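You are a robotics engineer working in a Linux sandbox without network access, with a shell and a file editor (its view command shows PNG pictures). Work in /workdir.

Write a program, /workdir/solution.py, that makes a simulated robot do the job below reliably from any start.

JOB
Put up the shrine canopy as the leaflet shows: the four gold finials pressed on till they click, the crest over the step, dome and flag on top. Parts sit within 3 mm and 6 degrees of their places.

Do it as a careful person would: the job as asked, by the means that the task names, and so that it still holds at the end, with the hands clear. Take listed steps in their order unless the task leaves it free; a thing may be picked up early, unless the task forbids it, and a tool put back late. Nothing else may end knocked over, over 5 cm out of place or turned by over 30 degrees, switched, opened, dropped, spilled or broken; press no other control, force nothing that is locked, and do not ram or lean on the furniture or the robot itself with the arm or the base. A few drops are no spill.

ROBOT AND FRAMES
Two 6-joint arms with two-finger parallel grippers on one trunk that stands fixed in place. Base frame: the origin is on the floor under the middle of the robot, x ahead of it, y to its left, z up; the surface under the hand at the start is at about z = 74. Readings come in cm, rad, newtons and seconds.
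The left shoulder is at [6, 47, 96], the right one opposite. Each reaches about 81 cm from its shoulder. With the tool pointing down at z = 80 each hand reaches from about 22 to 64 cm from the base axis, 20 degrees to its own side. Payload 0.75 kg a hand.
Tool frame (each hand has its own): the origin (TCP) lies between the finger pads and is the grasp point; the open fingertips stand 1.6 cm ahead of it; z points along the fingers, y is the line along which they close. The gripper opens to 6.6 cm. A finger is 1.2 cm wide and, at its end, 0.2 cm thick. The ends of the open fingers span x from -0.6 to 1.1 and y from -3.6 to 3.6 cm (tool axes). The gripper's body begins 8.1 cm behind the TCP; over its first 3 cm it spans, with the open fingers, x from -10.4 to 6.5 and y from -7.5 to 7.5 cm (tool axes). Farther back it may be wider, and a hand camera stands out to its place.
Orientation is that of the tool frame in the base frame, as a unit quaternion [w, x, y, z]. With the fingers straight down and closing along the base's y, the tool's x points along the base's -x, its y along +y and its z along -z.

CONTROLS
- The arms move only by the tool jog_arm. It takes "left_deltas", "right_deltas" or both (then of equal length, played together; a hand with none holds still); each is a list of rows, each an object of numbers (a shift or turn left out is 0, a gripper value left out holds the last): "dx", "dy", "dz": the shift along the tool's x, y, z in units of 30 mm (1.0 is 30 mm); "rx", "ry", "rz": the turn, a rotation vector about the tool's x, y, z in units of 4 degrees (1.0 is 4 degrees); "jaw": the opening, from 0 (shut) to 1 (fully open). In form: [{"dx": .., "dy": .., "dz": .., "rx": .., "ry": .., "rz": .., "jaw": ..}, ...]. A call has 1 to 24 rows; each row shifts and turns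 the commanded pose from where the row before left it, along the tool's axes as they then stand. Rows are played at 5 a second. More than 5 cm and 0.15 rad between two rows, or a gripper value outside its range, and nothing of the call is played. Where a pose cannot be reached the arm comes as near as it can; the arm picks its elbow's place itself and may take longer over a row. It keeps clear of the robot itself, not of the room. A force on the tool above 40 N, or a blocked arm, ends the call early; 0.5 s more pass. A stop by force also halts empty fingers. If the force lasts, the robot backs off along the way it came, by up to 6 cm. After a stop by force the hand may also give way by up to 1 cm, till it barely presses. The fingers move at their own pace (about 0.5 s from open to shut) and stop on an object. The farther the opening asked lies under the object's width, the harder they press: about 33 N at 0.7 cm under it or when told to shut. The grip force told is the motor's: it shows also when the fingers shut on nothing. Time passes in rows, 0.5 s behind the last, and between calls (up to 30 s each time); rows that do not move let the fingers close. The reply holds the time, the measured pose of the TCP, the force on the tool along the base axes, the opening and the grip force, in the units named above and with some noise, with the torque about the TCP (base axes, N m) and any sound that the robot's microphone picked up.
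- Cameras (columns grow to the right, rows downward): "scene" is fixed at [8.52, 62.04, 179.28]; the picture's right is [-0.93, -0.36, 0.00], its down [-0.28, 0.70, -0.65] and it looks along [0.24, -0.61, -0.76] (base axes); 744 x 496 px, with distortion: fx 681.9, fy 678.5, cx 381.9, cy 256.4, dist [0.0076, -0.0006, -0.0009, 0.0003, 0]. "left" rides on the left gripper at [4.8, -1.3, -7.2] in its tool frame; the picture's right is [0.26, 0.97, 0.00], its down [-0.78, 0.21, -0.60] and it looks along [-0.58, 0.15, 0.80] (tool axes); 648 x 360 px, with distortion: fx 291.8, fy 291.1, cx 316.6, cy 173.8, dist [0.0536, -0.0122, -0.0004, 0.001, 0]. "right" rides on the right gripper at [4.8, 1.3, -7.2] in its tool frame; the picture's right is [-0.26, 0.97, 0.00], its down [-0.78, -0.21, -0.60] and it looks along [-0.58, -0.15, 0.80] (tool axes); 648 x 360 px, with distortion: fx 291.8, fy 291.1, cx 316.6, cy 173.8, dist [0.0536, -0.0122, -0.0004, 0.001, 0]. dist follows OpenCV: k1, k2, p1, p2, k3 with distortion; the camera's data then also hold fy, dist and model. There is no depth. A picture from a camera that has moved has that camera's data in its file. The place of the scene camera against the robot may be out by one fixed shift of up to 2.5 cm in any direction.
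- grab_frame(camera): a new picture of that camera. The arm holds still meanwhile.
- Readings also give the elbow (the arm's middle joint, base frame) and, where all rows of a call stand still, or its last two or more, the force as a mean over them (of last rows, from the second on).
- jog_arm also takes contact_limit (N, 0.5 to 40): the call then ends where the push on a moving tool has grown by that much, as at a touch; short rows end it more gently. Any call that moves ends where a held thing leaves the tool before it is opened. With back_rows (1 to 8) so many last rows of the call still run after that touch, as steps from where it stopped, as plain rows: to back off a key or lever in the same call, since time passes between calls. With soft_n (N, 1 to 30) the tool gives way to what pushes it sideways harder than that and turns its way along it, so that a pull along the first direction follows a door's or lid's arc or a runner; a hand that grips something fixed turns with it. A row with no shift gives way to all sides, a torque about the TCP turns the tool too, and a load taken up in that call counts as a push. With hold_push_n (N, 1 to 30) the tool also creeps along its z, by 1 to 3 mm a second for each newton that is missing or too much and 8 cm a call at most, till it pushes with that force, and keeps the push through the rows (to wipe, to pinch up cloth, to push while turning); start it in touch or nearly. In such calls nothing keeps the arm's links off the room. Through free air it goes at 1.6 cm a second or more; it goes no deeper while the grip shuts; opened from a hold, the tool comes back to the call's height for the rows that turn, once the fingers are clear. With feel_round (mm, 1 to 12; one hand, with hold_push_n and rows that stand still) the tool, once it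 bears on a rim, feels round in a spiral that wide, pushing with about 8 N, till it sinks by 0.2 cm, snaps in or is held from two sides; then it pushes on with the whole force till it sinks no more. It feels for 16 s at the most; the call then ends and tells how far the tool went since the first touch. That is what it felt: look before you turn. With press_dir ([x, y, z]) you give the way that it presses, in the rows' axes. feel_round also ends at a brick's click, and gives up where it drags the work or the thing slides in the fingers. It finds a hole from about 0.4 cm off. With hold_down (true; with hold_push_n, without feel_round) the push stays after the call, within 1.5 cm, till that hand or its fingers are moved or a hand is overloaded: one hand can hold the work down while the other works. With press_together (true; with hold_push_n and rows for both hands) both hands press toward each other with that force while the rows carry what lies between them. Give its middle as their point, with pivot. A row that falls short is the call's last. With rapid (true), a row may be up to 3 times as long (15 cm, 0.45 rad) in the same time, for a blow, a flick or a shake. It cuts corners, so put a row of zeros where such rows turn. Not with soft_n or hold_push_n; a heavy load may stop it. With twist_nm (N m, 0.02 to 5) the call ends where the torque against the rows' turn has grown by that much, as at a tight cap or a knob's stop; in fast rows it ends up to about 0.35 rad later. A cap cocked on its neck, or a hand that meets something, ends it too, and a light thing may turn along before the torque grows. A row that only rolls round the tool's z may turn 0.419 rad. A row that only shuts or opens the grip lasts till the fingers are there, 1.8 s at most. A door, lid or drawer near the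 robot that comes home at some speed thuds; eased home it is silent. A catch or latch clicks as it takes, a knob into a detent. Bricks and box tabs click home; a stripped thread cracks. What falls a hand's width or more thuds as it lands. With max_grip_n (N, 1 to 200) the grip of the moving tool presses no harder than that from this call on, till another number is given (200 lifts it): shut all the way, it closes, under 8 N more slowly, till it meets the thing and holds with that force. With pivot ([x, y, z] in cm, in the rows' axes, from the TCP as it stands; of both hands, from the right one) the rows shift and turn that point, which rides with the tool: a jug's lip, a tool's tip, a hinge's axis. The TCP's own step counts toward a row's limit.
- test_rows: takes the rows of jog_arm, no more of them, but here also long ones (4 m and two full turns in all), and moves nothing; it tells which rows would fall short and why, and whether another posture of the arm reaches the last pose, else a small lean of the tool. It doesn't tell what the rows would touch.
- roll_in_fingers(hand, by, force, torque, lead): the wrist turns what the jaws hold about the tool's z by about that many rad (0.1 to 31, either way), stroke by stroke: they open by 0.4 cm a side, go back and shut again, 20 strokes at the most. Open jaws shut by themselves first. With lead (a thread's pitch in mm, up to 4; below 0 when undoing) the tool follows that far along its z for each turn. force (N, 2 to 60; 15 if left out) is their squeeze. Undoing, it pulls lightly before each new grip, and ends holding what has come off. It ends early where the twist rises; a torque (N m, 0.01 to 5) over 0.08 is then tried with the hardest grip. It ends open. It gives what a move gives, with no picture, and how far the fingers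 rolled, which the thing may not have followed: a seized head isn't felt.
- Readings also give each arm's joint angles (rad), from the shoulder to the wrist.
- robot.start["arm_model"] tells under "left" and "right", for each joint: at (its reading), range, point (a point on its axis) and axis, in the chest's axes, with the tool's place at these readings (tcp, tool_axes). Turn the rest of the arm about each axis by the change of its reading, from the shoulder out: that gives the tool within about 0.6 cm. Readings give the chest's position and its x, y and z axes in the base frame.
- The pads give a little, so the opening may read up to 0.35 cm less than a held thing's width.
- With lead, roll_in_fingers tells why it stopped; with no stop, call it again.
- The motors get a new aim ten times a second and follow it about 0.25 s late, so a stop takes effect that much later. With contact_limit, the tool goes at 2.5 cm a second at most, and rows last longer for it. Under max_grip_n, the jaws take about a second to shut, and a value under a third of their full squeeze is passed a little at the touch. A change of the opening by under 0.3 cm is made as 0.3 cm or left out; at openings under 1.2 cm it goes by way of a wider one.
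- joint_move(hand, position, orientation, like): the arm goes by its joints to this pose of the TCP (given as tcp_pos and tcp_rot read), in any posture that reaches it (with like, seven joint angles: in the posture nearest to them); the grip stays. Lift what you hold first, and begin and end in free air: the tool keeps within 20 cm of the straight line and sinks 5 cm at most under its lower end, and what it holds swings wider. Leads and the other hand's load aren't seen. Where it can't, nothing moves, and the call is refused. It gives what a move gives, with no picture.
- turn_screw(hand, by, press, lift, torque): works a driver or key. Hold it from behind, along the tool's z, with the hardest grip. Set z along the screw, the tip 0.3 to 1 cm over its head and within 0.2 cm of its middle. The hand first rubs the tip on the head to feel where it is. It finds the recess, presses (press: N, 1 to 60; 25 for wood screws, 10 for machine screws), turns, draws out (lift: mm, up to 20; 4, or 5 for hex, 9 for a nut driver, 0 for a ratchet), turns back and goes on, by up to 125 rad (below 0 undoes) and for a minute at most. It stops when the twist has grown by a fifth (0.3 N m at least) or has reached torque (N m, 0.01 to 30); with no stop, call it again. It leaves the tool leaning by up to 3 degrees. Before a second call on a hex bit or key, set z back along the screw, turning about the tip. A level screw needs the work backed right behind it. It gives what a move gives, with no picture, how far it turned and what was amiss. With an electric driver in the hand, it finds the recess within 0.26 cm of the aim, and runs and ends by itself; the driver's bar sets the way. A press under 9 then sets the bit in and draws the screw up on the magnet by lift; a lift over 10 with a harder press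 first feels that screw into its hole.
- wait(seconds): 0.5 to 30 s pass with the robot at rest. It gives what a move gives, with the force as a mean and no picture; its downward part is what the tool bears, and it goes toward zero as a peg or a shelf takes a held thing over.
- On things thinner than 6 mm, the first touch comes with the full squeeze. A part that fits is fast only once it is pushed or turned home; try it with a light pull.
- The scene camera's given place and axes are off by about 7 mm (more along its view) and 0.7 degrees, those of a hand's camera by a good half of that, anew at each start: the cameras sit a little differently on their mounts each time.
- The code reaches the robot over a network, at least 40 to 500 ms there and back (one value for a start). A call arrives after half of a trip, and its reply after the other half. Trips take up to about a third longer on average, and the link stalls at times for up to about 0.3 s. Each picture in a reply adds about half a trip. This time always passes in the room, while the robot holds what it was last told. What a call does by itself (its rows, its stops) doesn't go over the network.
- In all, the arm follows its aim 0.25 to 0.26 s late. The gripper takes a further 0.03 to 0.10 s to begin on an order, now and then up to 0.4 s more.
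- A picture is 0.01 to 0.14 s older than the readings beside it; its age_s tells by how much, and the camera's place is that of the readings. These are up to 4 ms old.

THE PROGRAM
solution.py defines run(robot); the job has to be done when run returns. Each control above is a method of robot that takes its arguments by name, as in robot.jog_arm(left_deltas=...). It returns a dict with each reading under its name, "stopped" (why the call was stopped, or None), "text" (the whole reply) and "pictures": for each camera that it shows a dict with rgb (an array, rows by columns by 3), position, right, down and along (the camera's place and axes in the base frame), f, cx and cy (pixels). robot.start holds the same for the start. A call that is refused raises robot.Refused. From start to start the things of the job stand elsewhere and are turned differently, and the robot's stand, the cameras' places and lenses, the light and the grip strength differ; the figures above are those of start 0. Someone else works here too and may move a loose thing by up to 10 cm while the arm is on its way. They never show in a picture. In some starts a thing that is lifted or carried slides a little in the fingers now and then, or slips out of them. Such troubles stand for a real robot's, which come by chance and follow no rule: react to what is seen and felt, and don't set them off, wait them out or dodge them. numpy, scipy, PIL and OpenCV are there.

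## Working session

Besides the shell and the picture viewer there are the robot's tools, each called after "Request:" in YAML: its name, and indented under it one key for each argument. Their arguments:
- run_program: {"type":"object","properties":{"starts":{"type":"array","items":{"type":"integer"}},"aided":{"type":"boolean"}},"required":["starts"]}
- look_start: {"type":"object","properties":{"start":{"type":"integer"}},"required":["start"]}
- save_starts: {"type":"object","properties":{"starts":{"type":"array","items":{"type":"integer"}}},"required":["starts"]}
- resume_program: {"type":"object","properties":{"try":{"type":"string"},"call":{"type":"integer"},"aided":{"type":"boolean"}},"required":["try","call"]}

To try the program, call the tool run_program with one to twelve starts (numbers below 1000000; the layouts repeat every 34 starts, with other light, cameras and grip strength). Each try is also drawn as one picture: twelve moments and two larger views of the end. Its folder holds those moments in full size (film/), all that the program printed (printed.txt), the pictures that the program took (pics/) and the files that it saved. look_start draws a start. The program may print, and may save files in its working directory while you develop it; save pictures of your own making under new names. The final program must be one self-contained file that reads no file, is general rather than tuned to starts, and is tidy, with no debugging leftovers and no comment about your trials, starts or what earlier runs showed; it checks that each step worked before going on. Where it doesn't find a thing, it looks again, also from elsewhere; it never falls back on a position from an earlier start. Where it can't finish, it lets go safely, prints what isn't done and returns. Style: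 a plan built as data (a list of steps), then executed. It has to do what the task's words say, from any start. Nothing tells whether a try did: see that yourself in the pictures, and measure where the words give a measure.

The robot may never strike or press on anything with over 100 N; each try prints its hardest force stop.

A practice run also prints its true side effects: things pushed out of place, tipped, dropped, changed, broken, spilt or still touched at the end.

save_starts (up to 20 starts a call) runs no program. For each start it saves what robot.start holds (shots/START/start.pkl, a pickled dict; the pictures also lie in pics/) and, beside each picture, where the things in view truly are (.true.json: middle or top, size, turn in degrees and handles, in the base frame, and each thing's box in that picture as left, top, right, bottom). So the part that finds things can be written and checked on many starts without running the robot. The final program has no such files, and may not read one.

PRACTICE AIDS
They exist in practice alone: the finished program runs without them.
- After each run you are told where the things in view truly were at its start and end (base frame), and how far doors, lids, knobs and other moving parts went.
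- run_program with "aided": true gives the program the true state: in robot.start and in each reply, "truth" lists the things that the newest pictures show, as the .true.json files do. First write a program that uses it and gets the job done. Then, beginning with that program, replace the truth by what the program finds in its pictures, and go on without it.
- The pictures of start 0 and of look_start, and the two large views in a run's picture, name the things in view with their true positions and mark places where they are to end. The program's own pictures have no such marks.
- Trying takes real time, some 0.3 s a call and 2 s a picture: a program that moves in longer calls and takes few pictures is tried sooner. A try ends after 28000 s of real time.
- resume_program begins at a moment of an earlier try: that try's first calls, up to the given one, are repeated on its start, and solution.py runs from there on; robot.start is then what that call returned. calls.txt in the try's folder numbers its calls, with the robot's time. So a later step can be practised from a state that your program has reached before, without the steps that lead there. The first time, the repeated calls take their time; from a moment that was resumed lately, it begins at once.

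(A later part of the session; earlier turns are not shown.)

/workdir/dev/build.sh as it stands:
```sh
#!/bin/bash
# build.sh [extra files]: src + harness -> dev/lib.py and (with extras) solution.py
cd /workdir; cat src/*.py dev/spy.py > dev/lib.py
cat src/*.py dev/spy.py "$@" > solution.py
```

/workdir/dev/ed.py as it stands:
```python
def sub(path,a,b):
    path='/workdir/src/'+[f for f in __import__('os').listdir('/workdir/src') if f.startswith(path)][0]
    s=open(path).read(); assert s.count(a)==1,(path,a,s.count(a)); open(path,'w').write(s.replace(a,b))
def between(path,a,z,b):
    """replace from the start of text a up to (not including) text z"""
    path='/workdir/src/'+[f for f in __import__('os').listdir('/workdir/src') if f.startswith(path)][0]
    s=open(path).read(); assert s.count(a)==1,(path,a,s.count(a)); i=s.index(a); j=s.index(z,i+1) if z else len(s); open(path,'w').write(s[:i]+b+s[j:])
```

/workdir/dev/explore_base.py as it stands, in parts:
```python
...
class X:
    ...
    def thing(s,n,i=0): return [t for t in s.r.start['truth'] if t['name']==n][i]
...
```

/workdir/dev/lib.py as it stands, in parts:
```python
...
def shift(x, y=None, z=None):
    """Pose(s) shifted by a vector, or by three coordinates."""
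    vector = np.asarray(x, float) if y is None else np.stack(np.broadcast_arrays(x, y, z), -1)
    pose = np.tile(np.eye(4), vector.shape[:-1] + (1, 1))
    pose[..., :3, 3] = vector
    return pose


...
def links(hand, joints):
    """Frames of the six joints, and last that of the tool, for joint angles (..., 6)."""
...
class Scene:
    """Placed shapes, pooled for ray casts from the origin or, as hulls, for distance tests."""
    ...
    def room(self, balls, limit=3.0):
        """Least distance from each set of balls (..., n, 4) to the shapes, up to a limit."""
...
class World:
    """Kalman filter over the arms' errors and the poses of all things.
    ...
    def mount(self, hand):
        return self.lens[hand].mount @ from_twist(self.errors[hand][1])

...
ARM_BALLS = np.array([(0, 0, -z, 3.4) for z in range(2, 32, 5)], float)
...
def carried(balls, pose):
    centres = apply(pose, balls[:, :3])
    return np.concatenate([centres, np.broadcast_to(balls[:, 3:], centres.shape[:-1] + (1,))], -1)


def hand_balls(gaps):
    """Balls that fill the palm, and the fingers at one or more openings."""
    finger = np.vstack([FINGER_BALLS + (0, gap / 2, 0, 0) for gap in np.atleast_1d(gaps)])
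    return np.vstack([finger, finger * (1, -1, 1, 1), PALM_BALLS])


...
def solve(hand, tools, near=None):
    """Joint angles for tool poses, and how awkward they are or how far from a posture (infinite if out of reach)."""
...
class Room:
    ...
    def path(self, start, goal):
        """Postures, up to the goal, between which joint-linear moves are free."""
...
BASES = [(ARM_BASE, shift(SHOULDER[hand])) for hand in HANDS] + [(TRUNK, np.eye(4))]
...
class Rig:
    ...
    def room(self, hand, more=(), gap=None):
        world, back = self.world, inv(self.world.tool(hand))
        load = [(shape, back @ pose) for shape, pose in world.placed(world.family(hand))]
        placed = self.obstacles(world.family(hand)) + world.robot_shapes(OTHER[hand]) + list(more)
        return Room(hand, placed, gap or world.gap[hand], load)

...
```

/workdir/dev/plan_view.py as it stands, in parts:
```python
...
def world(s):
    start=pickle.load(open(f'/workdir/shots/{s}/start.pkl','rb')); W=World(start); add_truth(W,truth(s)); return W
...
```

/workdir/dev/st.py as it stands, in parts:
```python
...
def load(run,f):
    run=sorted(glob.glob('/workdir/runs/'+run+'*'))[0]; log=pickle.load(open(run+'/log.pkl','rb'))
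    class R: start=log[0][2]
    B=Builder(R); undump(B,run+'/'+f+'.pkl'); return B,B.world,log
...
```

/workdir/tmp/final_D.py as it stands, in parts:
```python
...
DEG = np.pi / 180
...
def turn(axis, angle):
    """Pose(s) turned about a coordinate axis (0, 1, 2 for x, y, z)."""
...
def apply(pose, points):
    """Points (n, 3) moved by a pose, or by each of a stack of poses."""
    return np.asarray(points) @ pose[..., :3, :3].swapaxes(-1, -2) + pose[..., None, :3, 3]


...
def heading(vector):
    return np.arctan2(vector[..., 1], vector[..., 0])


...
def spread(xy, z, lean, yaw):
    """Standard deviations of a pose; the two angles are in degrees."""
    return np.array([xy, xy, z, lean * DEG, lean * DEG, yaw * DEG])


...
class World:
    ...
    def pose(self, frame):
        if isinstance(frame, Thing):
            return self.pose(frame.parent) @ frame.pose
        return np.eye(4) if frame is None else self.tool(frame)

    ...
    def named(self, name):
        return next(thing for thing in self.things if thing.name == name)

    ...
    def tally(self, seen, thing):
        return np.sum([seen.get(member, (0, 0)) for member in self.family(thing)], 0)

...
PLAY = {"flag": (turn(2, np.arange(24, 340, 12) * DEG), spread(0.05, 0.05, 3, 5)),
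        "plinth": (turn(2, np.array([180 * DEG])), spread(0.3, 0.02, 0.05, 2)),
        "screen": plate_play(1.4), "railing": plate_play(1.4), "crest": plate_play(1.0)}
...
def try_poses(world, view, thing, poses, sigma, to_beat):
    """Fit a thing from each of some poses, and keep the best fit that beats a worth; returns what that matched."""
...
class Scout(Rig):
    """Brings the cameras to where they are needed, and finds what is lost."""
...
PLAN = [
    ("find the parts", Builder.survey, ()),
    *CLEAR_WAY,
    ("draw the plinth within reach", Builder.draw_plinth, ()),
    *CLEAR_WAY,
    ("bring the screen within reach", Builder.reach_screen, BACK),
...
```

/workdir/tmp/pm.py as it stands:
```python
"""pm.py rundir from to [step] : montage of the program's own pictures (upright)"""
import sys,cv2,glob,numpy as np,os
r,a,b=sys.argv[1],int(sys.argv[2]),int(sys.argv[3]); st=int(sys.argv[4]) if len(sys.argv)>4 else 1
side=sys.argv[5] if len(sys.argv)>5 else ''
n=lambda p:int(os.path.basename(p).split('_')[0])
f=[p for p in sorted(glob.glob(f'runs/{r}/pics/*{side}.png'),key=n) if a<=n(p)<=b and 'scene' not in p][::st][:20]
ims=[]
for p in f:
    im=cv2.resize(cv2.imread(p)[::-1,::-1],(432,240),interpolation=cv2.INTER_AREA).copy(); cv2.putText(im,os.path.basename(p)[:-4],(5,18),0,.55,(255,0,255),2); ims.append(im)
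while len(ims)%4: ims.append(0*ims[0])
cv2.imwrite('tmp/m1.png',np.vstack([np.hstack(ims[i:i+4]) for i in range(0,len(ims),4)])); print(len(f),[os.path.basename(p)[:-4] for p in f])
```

View /workdir/tmp/m1.png

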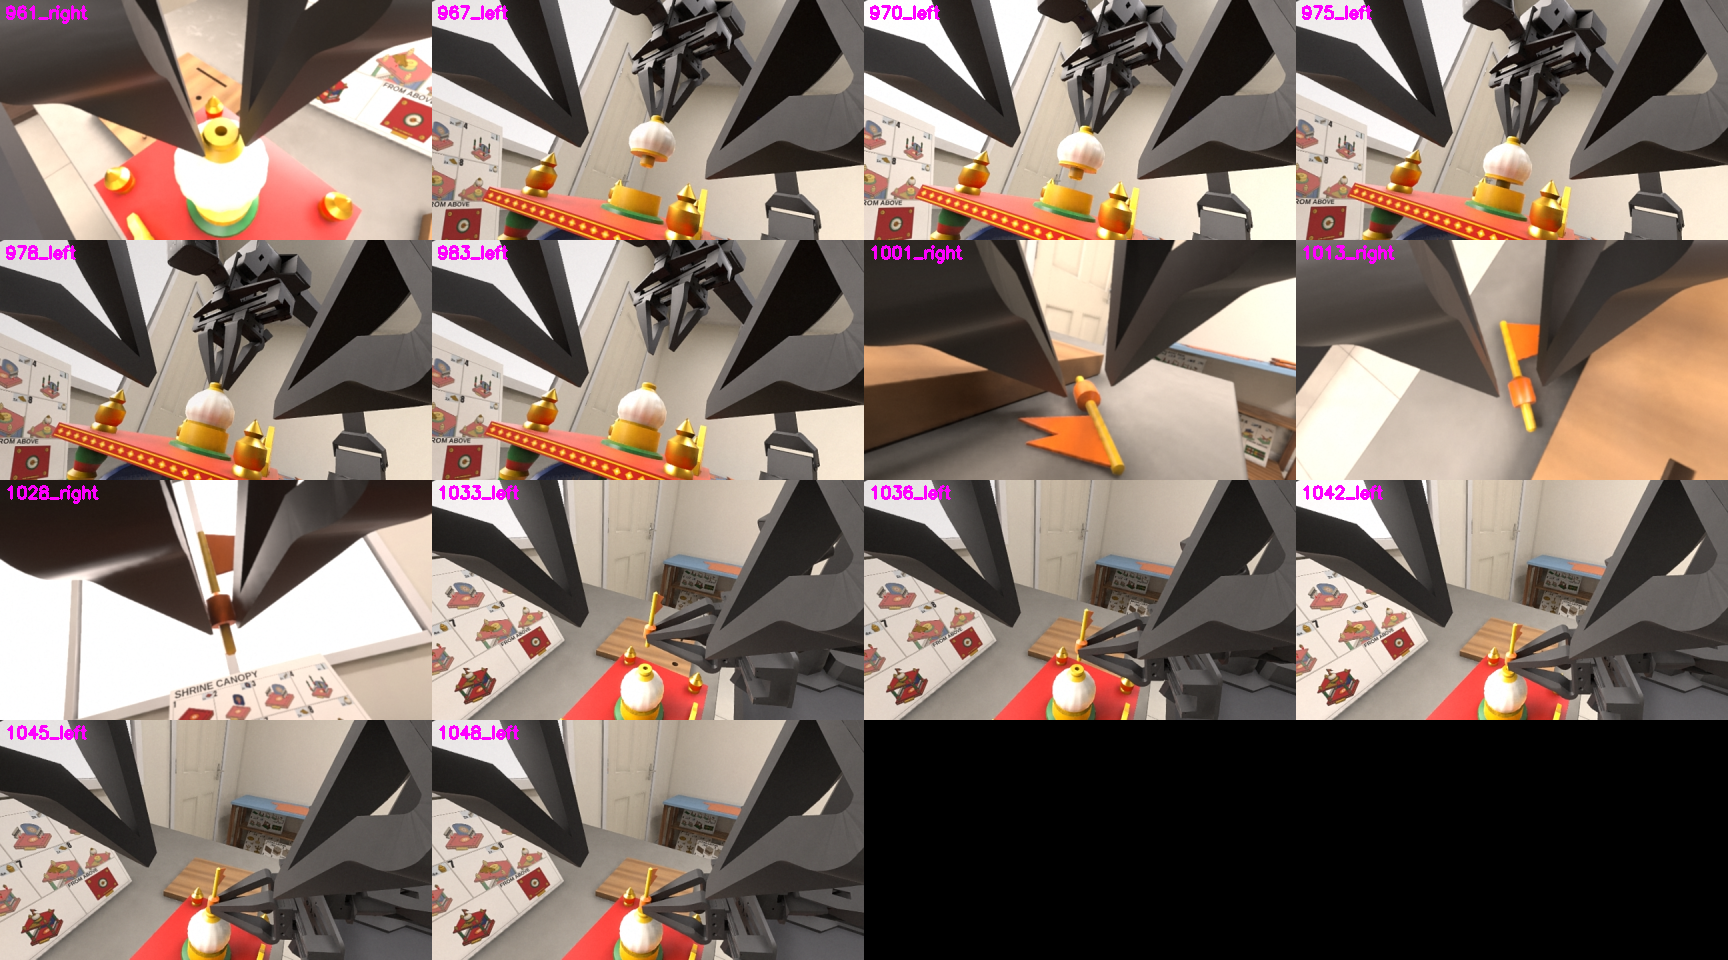

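```bash
cd /workdir && ls runs/052_start243/pics | grep -E "^(99[0-9]|100[0-9]|101[0-6])_.*png" | tr '\n' ' '; cat > tmp/h243.py <<'E'
import sys,json,glob; sys.path.insert(0,'/workdir/dev')
import numpy as np, lib
from lib import *
np.set_printoptions(precision=2,suppress=True)
import pickle
W=World(pickle.load(open('shots/5/start.pkl','rb')))
for p in sorted(glob.glob('runs/052_start243/pics/*_right.json'),key=lambda p:int(p.split('/')[-1].split('_')[0])):
    n=int(p.split('/')[-1].split('_')[0])
    if 990<=n<=1016:
        j=json.load(open(p)); 
        if n<1000 and 0: print(j)
        k={a:np.array(b) for a,b in j.items() if isinstance(b,list)}
        C=np.eye(4); key=lambda s:[v for a,v in k.items() if s in a][0]
        C[:3,0],C[:3,1]=key('right'),key('down'); C[:3,2]=np.cross(C[:3,0],C[:3,1]); C[:3,3]=key('pos')
        T=C@inv(W.mount('right')); q,c=solve('right',T)
        b=carried(hand_balls(2.1),T); a=carried(ARM_BALLS,links('right',q)[3]); S=Scene(BASES,hulls=True)
        print(n,'tcp',T[:3,3],'z',T[:3,2],'x',T[:3,0],'q',q,'hand low %.1f'%(b[:,2]-b[:,3]).min(),'room to robot hand %.1f arm %.1f'%(S.room(b,20),S.room(a,20)))
        if n==1001:
            for back in (0,1,2,3,4,5):
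                T2=T@shift(0,0,back); q,c=solve('right',T2); b=carried(hand_balls(2.1),T2); a=carried(ARM_BALLS,links('right',q)[3])
                print('   ',back,T2[:3,3],q,'low %.1f hand %.1f arm %.1f'%((b[:,2]-b[:,3]).min(),S.room(b,20),S.room(a,20)))
E
python3 tmp/h243.py; ls runs/052_start243/film
```

```text
1001_right.png 1011_right.png 1013_right.png 997_right.png 997 tcp [ 28.17 -46.15  79.39] z [ 0.3  -0.57 -0.76] x [-0.74  0.36 -0.57] q [ 0.65  0.24  2.66 -1.15  0.78  2.29] hand low 77.4 room to robot hand 2.0 arm 3.6
1001 tcp [ 29.   -47.59  76.84] z [ 0.3  -0.57 -0.76] x [-0.75  0.35 -0.56] q [ 0.57  0.37  2.65 -1.34  0.72  2.42] hand low 74.9 room to robot hand 1.9 arm 2.9
    0 [ 29.   -47.59  76.84] [ 0.57  0.37  2.65 -1.34  0.72  2.42] low 74.9 hand 1.9 arm 2.9
    1 [ 29.3  -48.16  76.08] [ 0.54  0.41  2.64  1.73 -0.71 -0.67] low 74.1 hand 2.2 arm 3.2
    2 [ 29.6  -48.74  75.32] [ 0.5   0.45  2.64  1.66 -0.71 -0.62] low 73.3 hand 2.5 arm 3.6
    3 [ 29.9  -49.31  74.56] [ 0.47  0.48  2.63  1.6  -0.7  -0.57] low 72.6 hand 2.8 arm 3.9
    4 [ 30.2  -49.89  73.8 ] [ 0.44  0.52  2.62  1.53 -0.7  -0.53] low 71.8 hand 3.1 arm 4.3
    5 [ 30.5  -50.46  73.03] [ 0.41  0.56  2.61  1.46 -0.71 -0.49] low 71.0 hand 3.4 arm 4.7
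1011 tcp [ 28.85 -48.18  80.73] z [ 0.09 -0.52 -0.85] x [ 0.79 -0.48  0.38] q [ 0.41  0.14  2.56 -0.82  0.77 -1.41] hand low 78.7 room to robot hand 1.8 arm 6.6
1013 tcp [ 29.07 -49.63  78.05] z [ 0.07 -0.5  -0.86] x [ 0.8  -0.49  0.35] q [ 0.33  0.25  2.56 -0.92  0.67 -1.35] hand low 76.0 room to robot hand 2.3 arm 7.1
00_0s.png
01_45s.png
02_95s.png
03_162s.png
04_225s.png
05_353s.png
06_486s.png
07_750s.png
08_876s.png
09_1025s.png
10_1261s.png
11_1444s.png
```

```bash
cd /workdir && python3 tmp/pm.py 052_start238 190 800 12 right
```

```text
11 ['194_right', '240_right', '290_right', '337_right', '393_right', '443_right', '490_right', '545_right', '596_right', '673_right', '741_right']
```

View /workdir/tmp/m1.png

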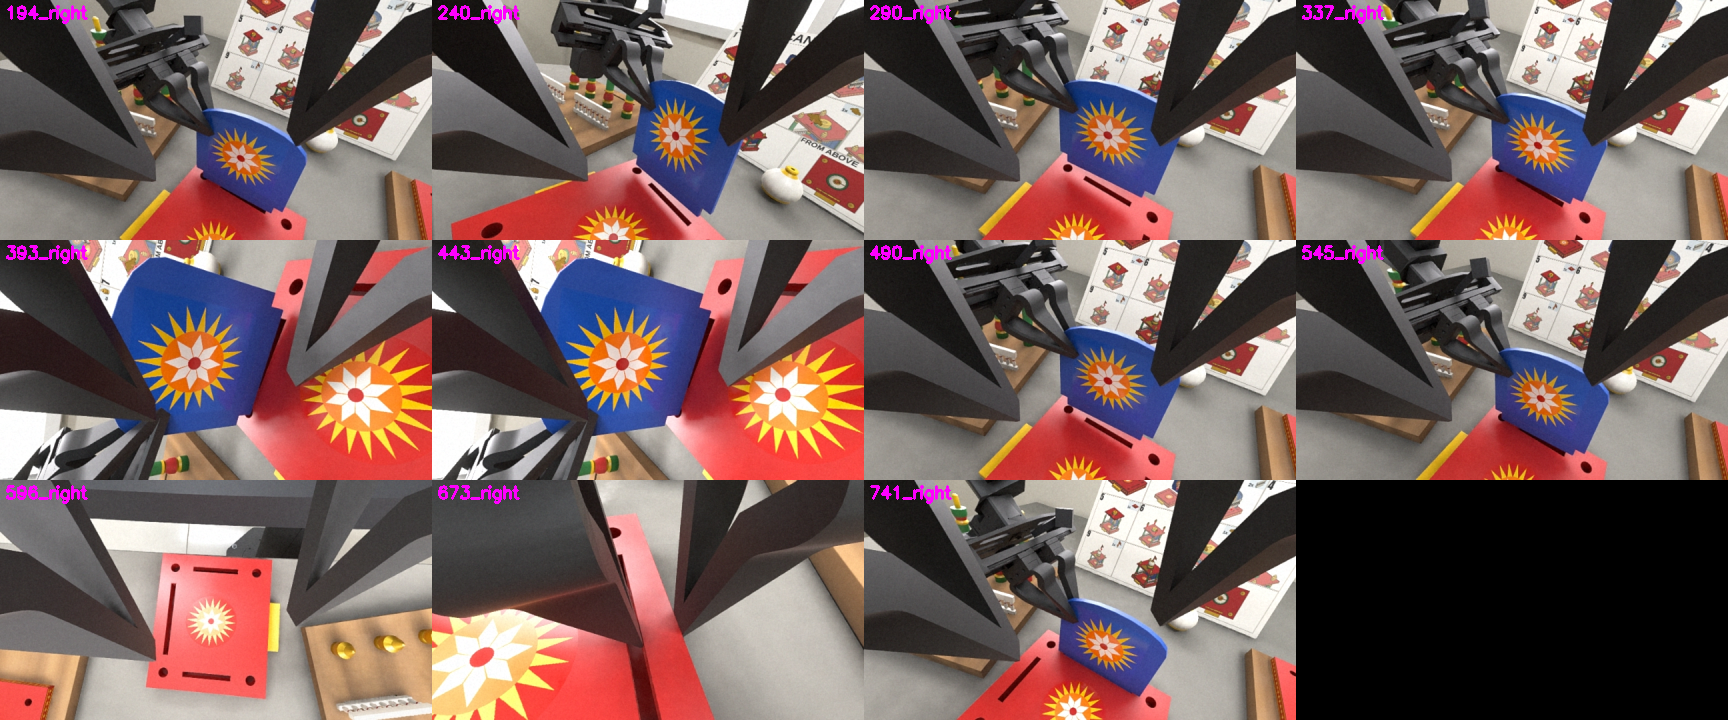

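```bash
cd /workdir && python3 tmp/pm.py 052_start238 0 175 3
```

```text
15 ['000_left', '012_left', '026_right', '038_right', '051_left', '066_left', '085_left', '101_right', '121_right', '129_left', '134_right', '138_left', '144_right', '148_left', '166_left']
```

View /workdir/tmp/m1.png

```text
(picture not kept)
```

```bash
cd /workdir && cat src/45_finding.py
```

```text
# ---------------------------------------------------------------- finding things

# The colour by which a thing is first spotted, and the tilts (degrees) at which it can rest.
KEY_COLOUR = {"parts tray": WOOD, "roof tray": WOOD, "plinth": RED, "roof": RED, "screen": BLUE, "railing": WHITE,
              "crest": YELLOW, "pillar": GREEN, "finial": YELLOW, "dome": YELLOW, "flag": ORANGE}
TILTS = {"screen": (90, -90, 0), "railing": (90, 0), "crest": (90, -90, 0), "pillar": (90, 0), "finial": (90, 0),
         "dome": (0, 123), "flag": (96, -96, 0)}
# Further tilts that a thing can have where it has fallen among others.
PROPPED = {"dome": (45, 72, 98)}


def plate_play(depth):
    """A plate may lean in its slot, hang in it by one corner, or stand beside it."""
    half = shift(0, 0, depth / 2)
    return np.concatenate([inv(half) @ turn(0, np.arange(-12, 13, 3) * DEG) @ half,
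                           half @ turn(1, np.array([-12, -6, 6, 12]) * DEG),
                           shift(0, np.linspace(-0.8, 0.8, 5), depth)]), spread(0.08, 0.1, 1.5, 1.5)


# Other poses that a thing can have in its place and that look much alike, and how exact each such guess is.
PLAY = {"flag": (turn(2, np.arange(24, 340, 12) * DEG), spread(0.05, 0.05, 3, 5)),
        "plinth": (turn(2, np.array([180 * DEG])), spread(0.3, 0.02, 0.05, 2)),
        "screen": plate_play(1.4), "railing": plate_play(1.4), "crest": plate_play(1.0)}
IN_GRIP = np.array([shift(x, 0, z) @ turn(1, swing * DEG)
                    for x, z, swing in product((-1.2, 0, 1.2), (-1.2, 0, 1.2), range(-30, 31, 15))])


def resting_poses(name, fallen=False):
    """Ways to rest on a surface, with the key colour over the origin; and the height of that colour."""
    shape = SHAPES[name]
    for tilt in TILTS.get(name, (0,)) + PROPPED.get(name, ()) * fallen:
        pose = turn(0, tilt * DEG)
        middle = apply(pose, shape.balls[shape.colours == KEY_COLOUR[name], :3])
        middle = middle[middle[:, 2] > middle[:, 2].mean() - 0.5].mean(0)
        lowest = apply(pose, shape.corners)[:, 2].min()
        step = 360 if name in TURNED and tilt == 0 else 20
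        yield turn(2, np.arange(0, 360, step) * DEG) @ shift(-middle[0], -middle[1], -lowest) @ pose, middle[2] - lowest


def seeds(world, view, thing, height):
    """Places on the table or a board with much of the thing's key colour that nothing else explains."""
    key, camera = KEY_COLOUR[thing.name], world.camera(view.hand)
    fit = np.maximum(view.colours[..., key], view.colours[..., YELLOW] * (key == ORANGE))
    cells = np.argwhere(fit > 0.5)
    cells = cells[RNG.permutation(len(cells))[:6000]]
    rays = view.lens.rays(2.0 * cells[:, ::-1] + 0.5)
    things = [t for t in world.things if not t.lost]
    depth, colour, owner = Scene(world.in_camera(view.hand, things)).cast(rays)
    rays = rays @ camera[:3, :3].T
    on_board = np.isin(owner, [k for k, t in enumerate(things) if t.name in BOARDS + ("roof",)])
    unexplained = view.colours[cells[:, 0], cells[:, 1], colour] < 0.5
    unexplained |= (colour == WOOD) & (fit[tuple(cells.T)] > 0.9) & (key != WOOD)
    free = (owner < 0) | on_board & unexplained
    floor = np.where(on_board, camera[2, 3] + np.where(on_board, depth, 0) * rays[:, 2], TABLE)
    depth = (floor + height - camera[2, 3]) / np.minimum(rays[:, 2], -1e-3)
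    points = np.c_[camera[:2, 3] + depth[:, None] * rays[:, :2], floor]
    low, high = (15, 80) if world.blind() else world.trays_x() + np.array([-25, 25])
    on_table = (points[:, 0] > low) & (points[:, 0] < high) & (np.abs(points[:, 1]) < 90)
    points = points[free & on_table & (depth < 75)][:700]
    apart = norm(points[:, None] - points, axis=2) / (0.8 * thing.shape.radius)
    left = np.ones(len(points), bool)
    for _ in range(4):
        if left.sum() < 5:
            return
        near = left & (apart[(np.exp(-apart ** 2) @ left * left).argmax()] < 1)
        left &= ~near
        yield np.r_[points[near, :2].mean(0), np.median(points[near, 2])]


def worth_of(matched, expected):
    return matched - 1.2 * (expected - matched)


def clearly_better(matched, expected):
    return max(15, worth_of(matched, expected) + 0.4 * expected + 5)


def try_poses(world, view, thing, poses, sigma, to_beat):
    """Fit a thing from each of some poses, and keep the best fit that beats a worth; returns what that matched."""
    before, best, family = world.snapshot(), (None, {}), world.family(thing)
    for pose in poses:
        world.put(thing, pose, thing.parent, sigma)
        seen = world.fit(view, world.snapshot(), [t for t in world.things if t not in family])
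        worth = worth_of(*world.tally(seen, thing))
        if worth > to_beat:
            best, to_beat = (world.snapshot(), seen), worth
        world.restore(before)
    world.restore(best[0] or before)
    return best[1]


def follow_in_grip(world, view, part, matched, expected):
    """Seek a held part that a picture doesn't bear out in other poses between the fingers; returns what matched."""
    if part.edge_on(view.hand) or expected < 25 or matched > (0.55 if part.name == "flag" else 0.34) * expected:
        return {}
    poses = np.concatenate([IN_GRIP @ part.pose] + [part.pose @ PLAY["flag"][0]] * (part.name == "flag"))
    return try_poses(world, view, part, poses, part.slide, clearly_better(matched, expected))


def locate(world, view, thing, to_beat=12):
    """Try to find a lost thing, with all that stands on it, in a picture that is already fitted."""
    back = inv(world.camera(view.hand))
    members = [(t.shape, inv(thing.pose) @ world.pose(t)) for t in world.family(thing)]
    others = world.in_camera(view.hand, world.things)
    board, guesses = thing.name in BOARDS, []
    sigma = spread(0.25 * thing.shape.radius, 0.02 if board else 0.4, 0.05 if board else 5, 8)
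    for poses, height in resting_poses(thing.name, world.calibrated):
        if thing.name == "roof":  # Its front and back look much alike, and it is not apt to have turned round.
            poses = poses[poses[:, :3, 0] @ thing.last_seen[:3, 0] > 0]
        for seed in seeds(world, view, thing, height):
            here = []
            for pose in shift(seed) @ poses:
                placed = [(shape, back @ pose @ own) for shape, own in members]
                edges = visible_edges(view.lens, placed + others, len(placed))
                if len(edges.owners) >= 20:
                    pixels, normals, moves = edges.drawn(view.lens, placed)
                    about = adjoint(inv(pose) @ shift(seed + (0, 0, height))) * sigma
                    moves = moves @ np.array([adjoint(inv(own)) @ about for _, own in members])[edges.owners]
                    some = slice(None, None, 1 + len(pixels) // 120)
                    draw, score = view.search(pixels[some], normals[some], edges.sides[some], moves[some], 120)
                    here.append((score * len(pixels) ** 0.5, pose @ from_twist(about @ draw)))
            guesses += sorted(here, key=lambda guess: -guess[0])[:4 if board else 2]
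    poses = [pose for _, pose in sorted(guesses, key=lambda guess: -guess[0])[:4 if board else 20]]
    poses += [thing.last_seen] * (thing.last_seen is not None)
    return try_poses(world, view, thing, poses, sigma + spread(1.0 * board, 0, 0, 0), max(to_beat, 50 * board))
```

```bash
cd /workdir
wc -l dev/spy.py && sed -n 1,60p dev/spy.py | cut -c1-220; cat dev/x_twist.py | head -20; sed -n '/    def put(/,/    def settle_wobble/p' src/40_world.py | head -60
```

```text
115 dev/spy.py


# ---- development harness (never part of the final program)
import pickle, time, os, traceback, sys
np.set_printoptions(precision=2, suppress=True, linewidth=200)
LOGF=[None]; SPY=[None]; STEPS=set()
def log(*a):
    if LOGF[0]: print('%4d'%(len(SPY[0].log)-1),*a,file=LOGF[0],flush=True)
class Spy:
    def __init__(s, robot):
        s.r = robot; s.start = robot.start; s.Refused = robot.Refused; s.log = [('start', {}, robot.start)]; s.last = robot.start; s.snaps=[]; s.truth=robot.start.get('truth')
    def __getattr__(s, name):
        def call(**k):
            try: rep = getattr(s.r, name)(**k)
            except s.Refused as e:
                s.log.append((name, k, {'refused': str(e)})); log('REFUSED', name, e); raise
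            slim = dict(rep); slim['pictures'] = {c: {a: b for a, b in p.items() if a != 'rgb'} for c, p in rep.get('pictures', {}).items()}
            s.log.append((name, k, slim)); s.truth=rep.get('truth')
            if 'clock' in rep:
                s.last = rep
                if tail(rep): log('TEXT', name, tail(rep)[:260])
            return rep
        return call
def tail(rep): return ' | '.join(l for l in rep['text'].split('\n') if not l.startswith(('left_', 'right_', 'chest', 'clock')) and 'joints allow' not in l and not l.startswith('stops so far') and ' mean' not in l[:40])
def seen(R,t): return ' '.join('%d/%d'%tuple(R.world.tally(s,t)) for s in R.sights)
def true_finial(R,part):
    p=R.world.pose(part)[:3,3]; T=SPY[0] and SPY[0].truth
    return [(t['centre'],t['tilt']) for t in T or [] if part.name in t['name'] and norm(np.array(t['centre'][:2])-p[:2])<3]
def true_near(goal):
    T=SPY[0] and SPY[0].truth
    return [(t['centre'],t['tilt']) for t in T or [] if 'finial' in t['name'] and norm(np.array(t['centre'][:2])-goal[:2,3])<4]
def log_step(R,at):
    if at not in STEPS and SPY[0]:
        STEPS.add(at); W=R.world
        log('==',PLAN[at][0],'t',SPY[0].last.get('clock'),'cpu %.0f'%time.process_time())
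        if at==1: log([(n,W.named(n).pose[:3,3],round(np.degrees(heading(W.named(n).pose[:,0])))) for n in KIT])
        if LOGF[0]: dump(R,'state_%d.pkl'%at)
def log_trouble(R):
    tb=traceback.extract_tb(sys.exc_info()[2]); log('!! TROUBLE',sys.exc_info()[1],'|',' '.join(f.name for f in tb[1:]))
    if LOGF[0]: dump(R,'trouble_%d.pkl'%(len(SPY[0].log)-1))
def dump(R,path):
    W=R.world; ix=lambda p:W.things.index(p) if isinstance(p,Thing) else p
    pickle.dump(dict(joints=W.joints,gap=W.gap,errors=W.errors,measured_at=W.measured_at,cov=W.cov.astype(np.float32),things=[(t.pose,ix(t.parent),t.seat) for t in W.things],
        rig={k:v for k,v in R.__dict__.items() if k in('aim','backdrop','visited','width','drawn','surveyed','tray_home','setbacks')}),open(path,'wb'))
def undump(R,path):
    R.world.calibrated=True
    d=pickle.load(open(path,'rb')); W=R.world
    for k in('joints','gap','errors','measured_at'): setattr(W,k,d[k])
    W.cov=d['cov'].astype(float)
    seats=[a[2] for _,_,a in PLAN if len(a)==3]
    for t,(p,par,seat) in zip(W.things,d['things']): t.pose,t.parent,t.seat=p,W.things[par] if isinstance(par,int) else par,None if seat is None else min(seats,key=lambda s:norm(s-seat))
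    R.__dict__.update(d['rig'])
_update=World.update
def _recorded(W,view):
    out=_update(W,view); r=SPY[0]
    if r: r.snaps.append(dict(call=len(r.log)-1,hand=view.hand,joints=dict(W.joints),gap=dict(W.gap),errors={h:e.copy() for h,e in W.errors.items()},measured_at=dict(W.measured_at),things=[(t.name,W.pose(t),out.get(t,(0,
    return out
World.update=_recorded
def after(cls,name,fn):
    old=getattr(cls,name)


# ---- test hook: seat the flag askew, and doubt one finial
_start=int(os.getcwd().split('start')[-1]) if 'start' in os.getcwd() else 1
_TW={175:-12,179:20,183:-8}.get(_start,0)
if _TW:
    _init=Seating.__init__
    def _twisted(s,rig,hand,part,base,seat):
        try: _init(s,rig,hand,part,base,seat@turn(2,_TW*DEG) if part.name=='flag' else seat)
        except NoWay: _init(s,rig,hand,part,base,seat@turn(2,-_TW*DEG) if part.name=='flag' else seat)
    Seating.__init__=_twisted
    _cf=Builder.check_finials; _n=[0]
    def _popped(s):
        if not _n[0]: s.snaps-=1
        _n[0]=1; return _cf(s)
    _at=[t for t,_,_ in PLAN].index('see that the finials are still down')
    PLAN[_at]=(PLAN[_at][0],_step(_at,_popped),())
    def put(self, thing, pose, parent, sigma):
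        """Give the thing a new pose, and forget the old one."""
        thing.pose, thing.parent, thing.seat = pose, parent, None
        self.cov[thing.state] = self.cov[:, thing.state] = 0
        self.loosen(thing, sigma)

    def loosen(self, thing, sigma):
        """The thing may have moved by so much in its parent's axes; in a hand, about the TCP. The flag also rolls."""
        matrix = adjoint(inv(thing.pose) @ shift(thing.pose[:3, 3] * (thing.parent not in HANDS)))
        self.cov[thing.state, thing.state] += matrix @ np.diag(sigma ** 2) @ matrix.T
        if thing.name == "flag" and thing.parent in HANDS:
            self.cov[thing.index + 5, thing.index + 5] += sigma[4] ** 2

    def settle_wobble(self):
```

```bash
cd /workdir && python3 - <<'E'
import sys; sys.path.insert(0,'dev')
from ed import sub
sub('45', '''        "plinth": (turn(2, np.array([180 * DEG])), spread(0.3, 0.02, 0.05, 2)),
''', '''        "plinth": (np.array([shift(x, y, 0) @ turn(2, quarters * 90 * DEG) for quarters in range(4)
                             for x, y in product((0, -1.5, 1.5), repeat=2)]), spread(0.4, 0.02, 0.05, 3)),
''')
E
cat > dev/x_quarter.py <<'E'


# ---- test hook: take the plinth a quarter turn off at first, and stop after the survey
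_start=int(os.getcwd().split('start')[-1]) if 'start' in os.getcwd() else 1
_loc=locate; _done=[_start==238]
def locate(world,view,thing,to_beat=12):
    seen=_loc(world,view,thing,to_beat)
    if seen and thing.name=='plinth':
        print('located',world.tally(seen,thing),round(np.degrees(heading(thing.pose[:,0]))))
        if not _done[0]:
            _done[0]=True; P=PLAY['plinth'][0]
            seen=try_poses(world,view,thing,thing.pose@(P[9:18] if _start%2 else P[27:]),spread(1,.02,.05,5),-1e9)
            print('forced',world.tally(seen,thing),round(np.degrees(heading(thing.pose[:,0]))))
    return seen
_rel=Scout.relocate; _out=[]
def _relocate(s,thing):
    if thing.name!='plinth': return _rel(s,thing)
    a=s.world.tally(s.sights[-1],thing); t0=time.process_time(); r=_rel(s,thing)
    _out.append('%d/%d'%tuple(a)+('->%d/%d'%tuple(s.world.tally(s.sights[-1],thing)) if r else '')+'(%.0fs)'%(time.process_time()-t0)); return r
Scout.relocate=_relocate
def _stop(s):
    p=s.world.named('plinth').pose; print(' '.join(_out),'| plinth',apply(p,[(0,-.9,0)])[0,:2],round(np.degrees(heading(p[:,0]))))
PLAN[1:]=[('stop',_stop,())]
E
bash dev/build.sh dev/x_quarter.py
```

```text
(no output)
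```

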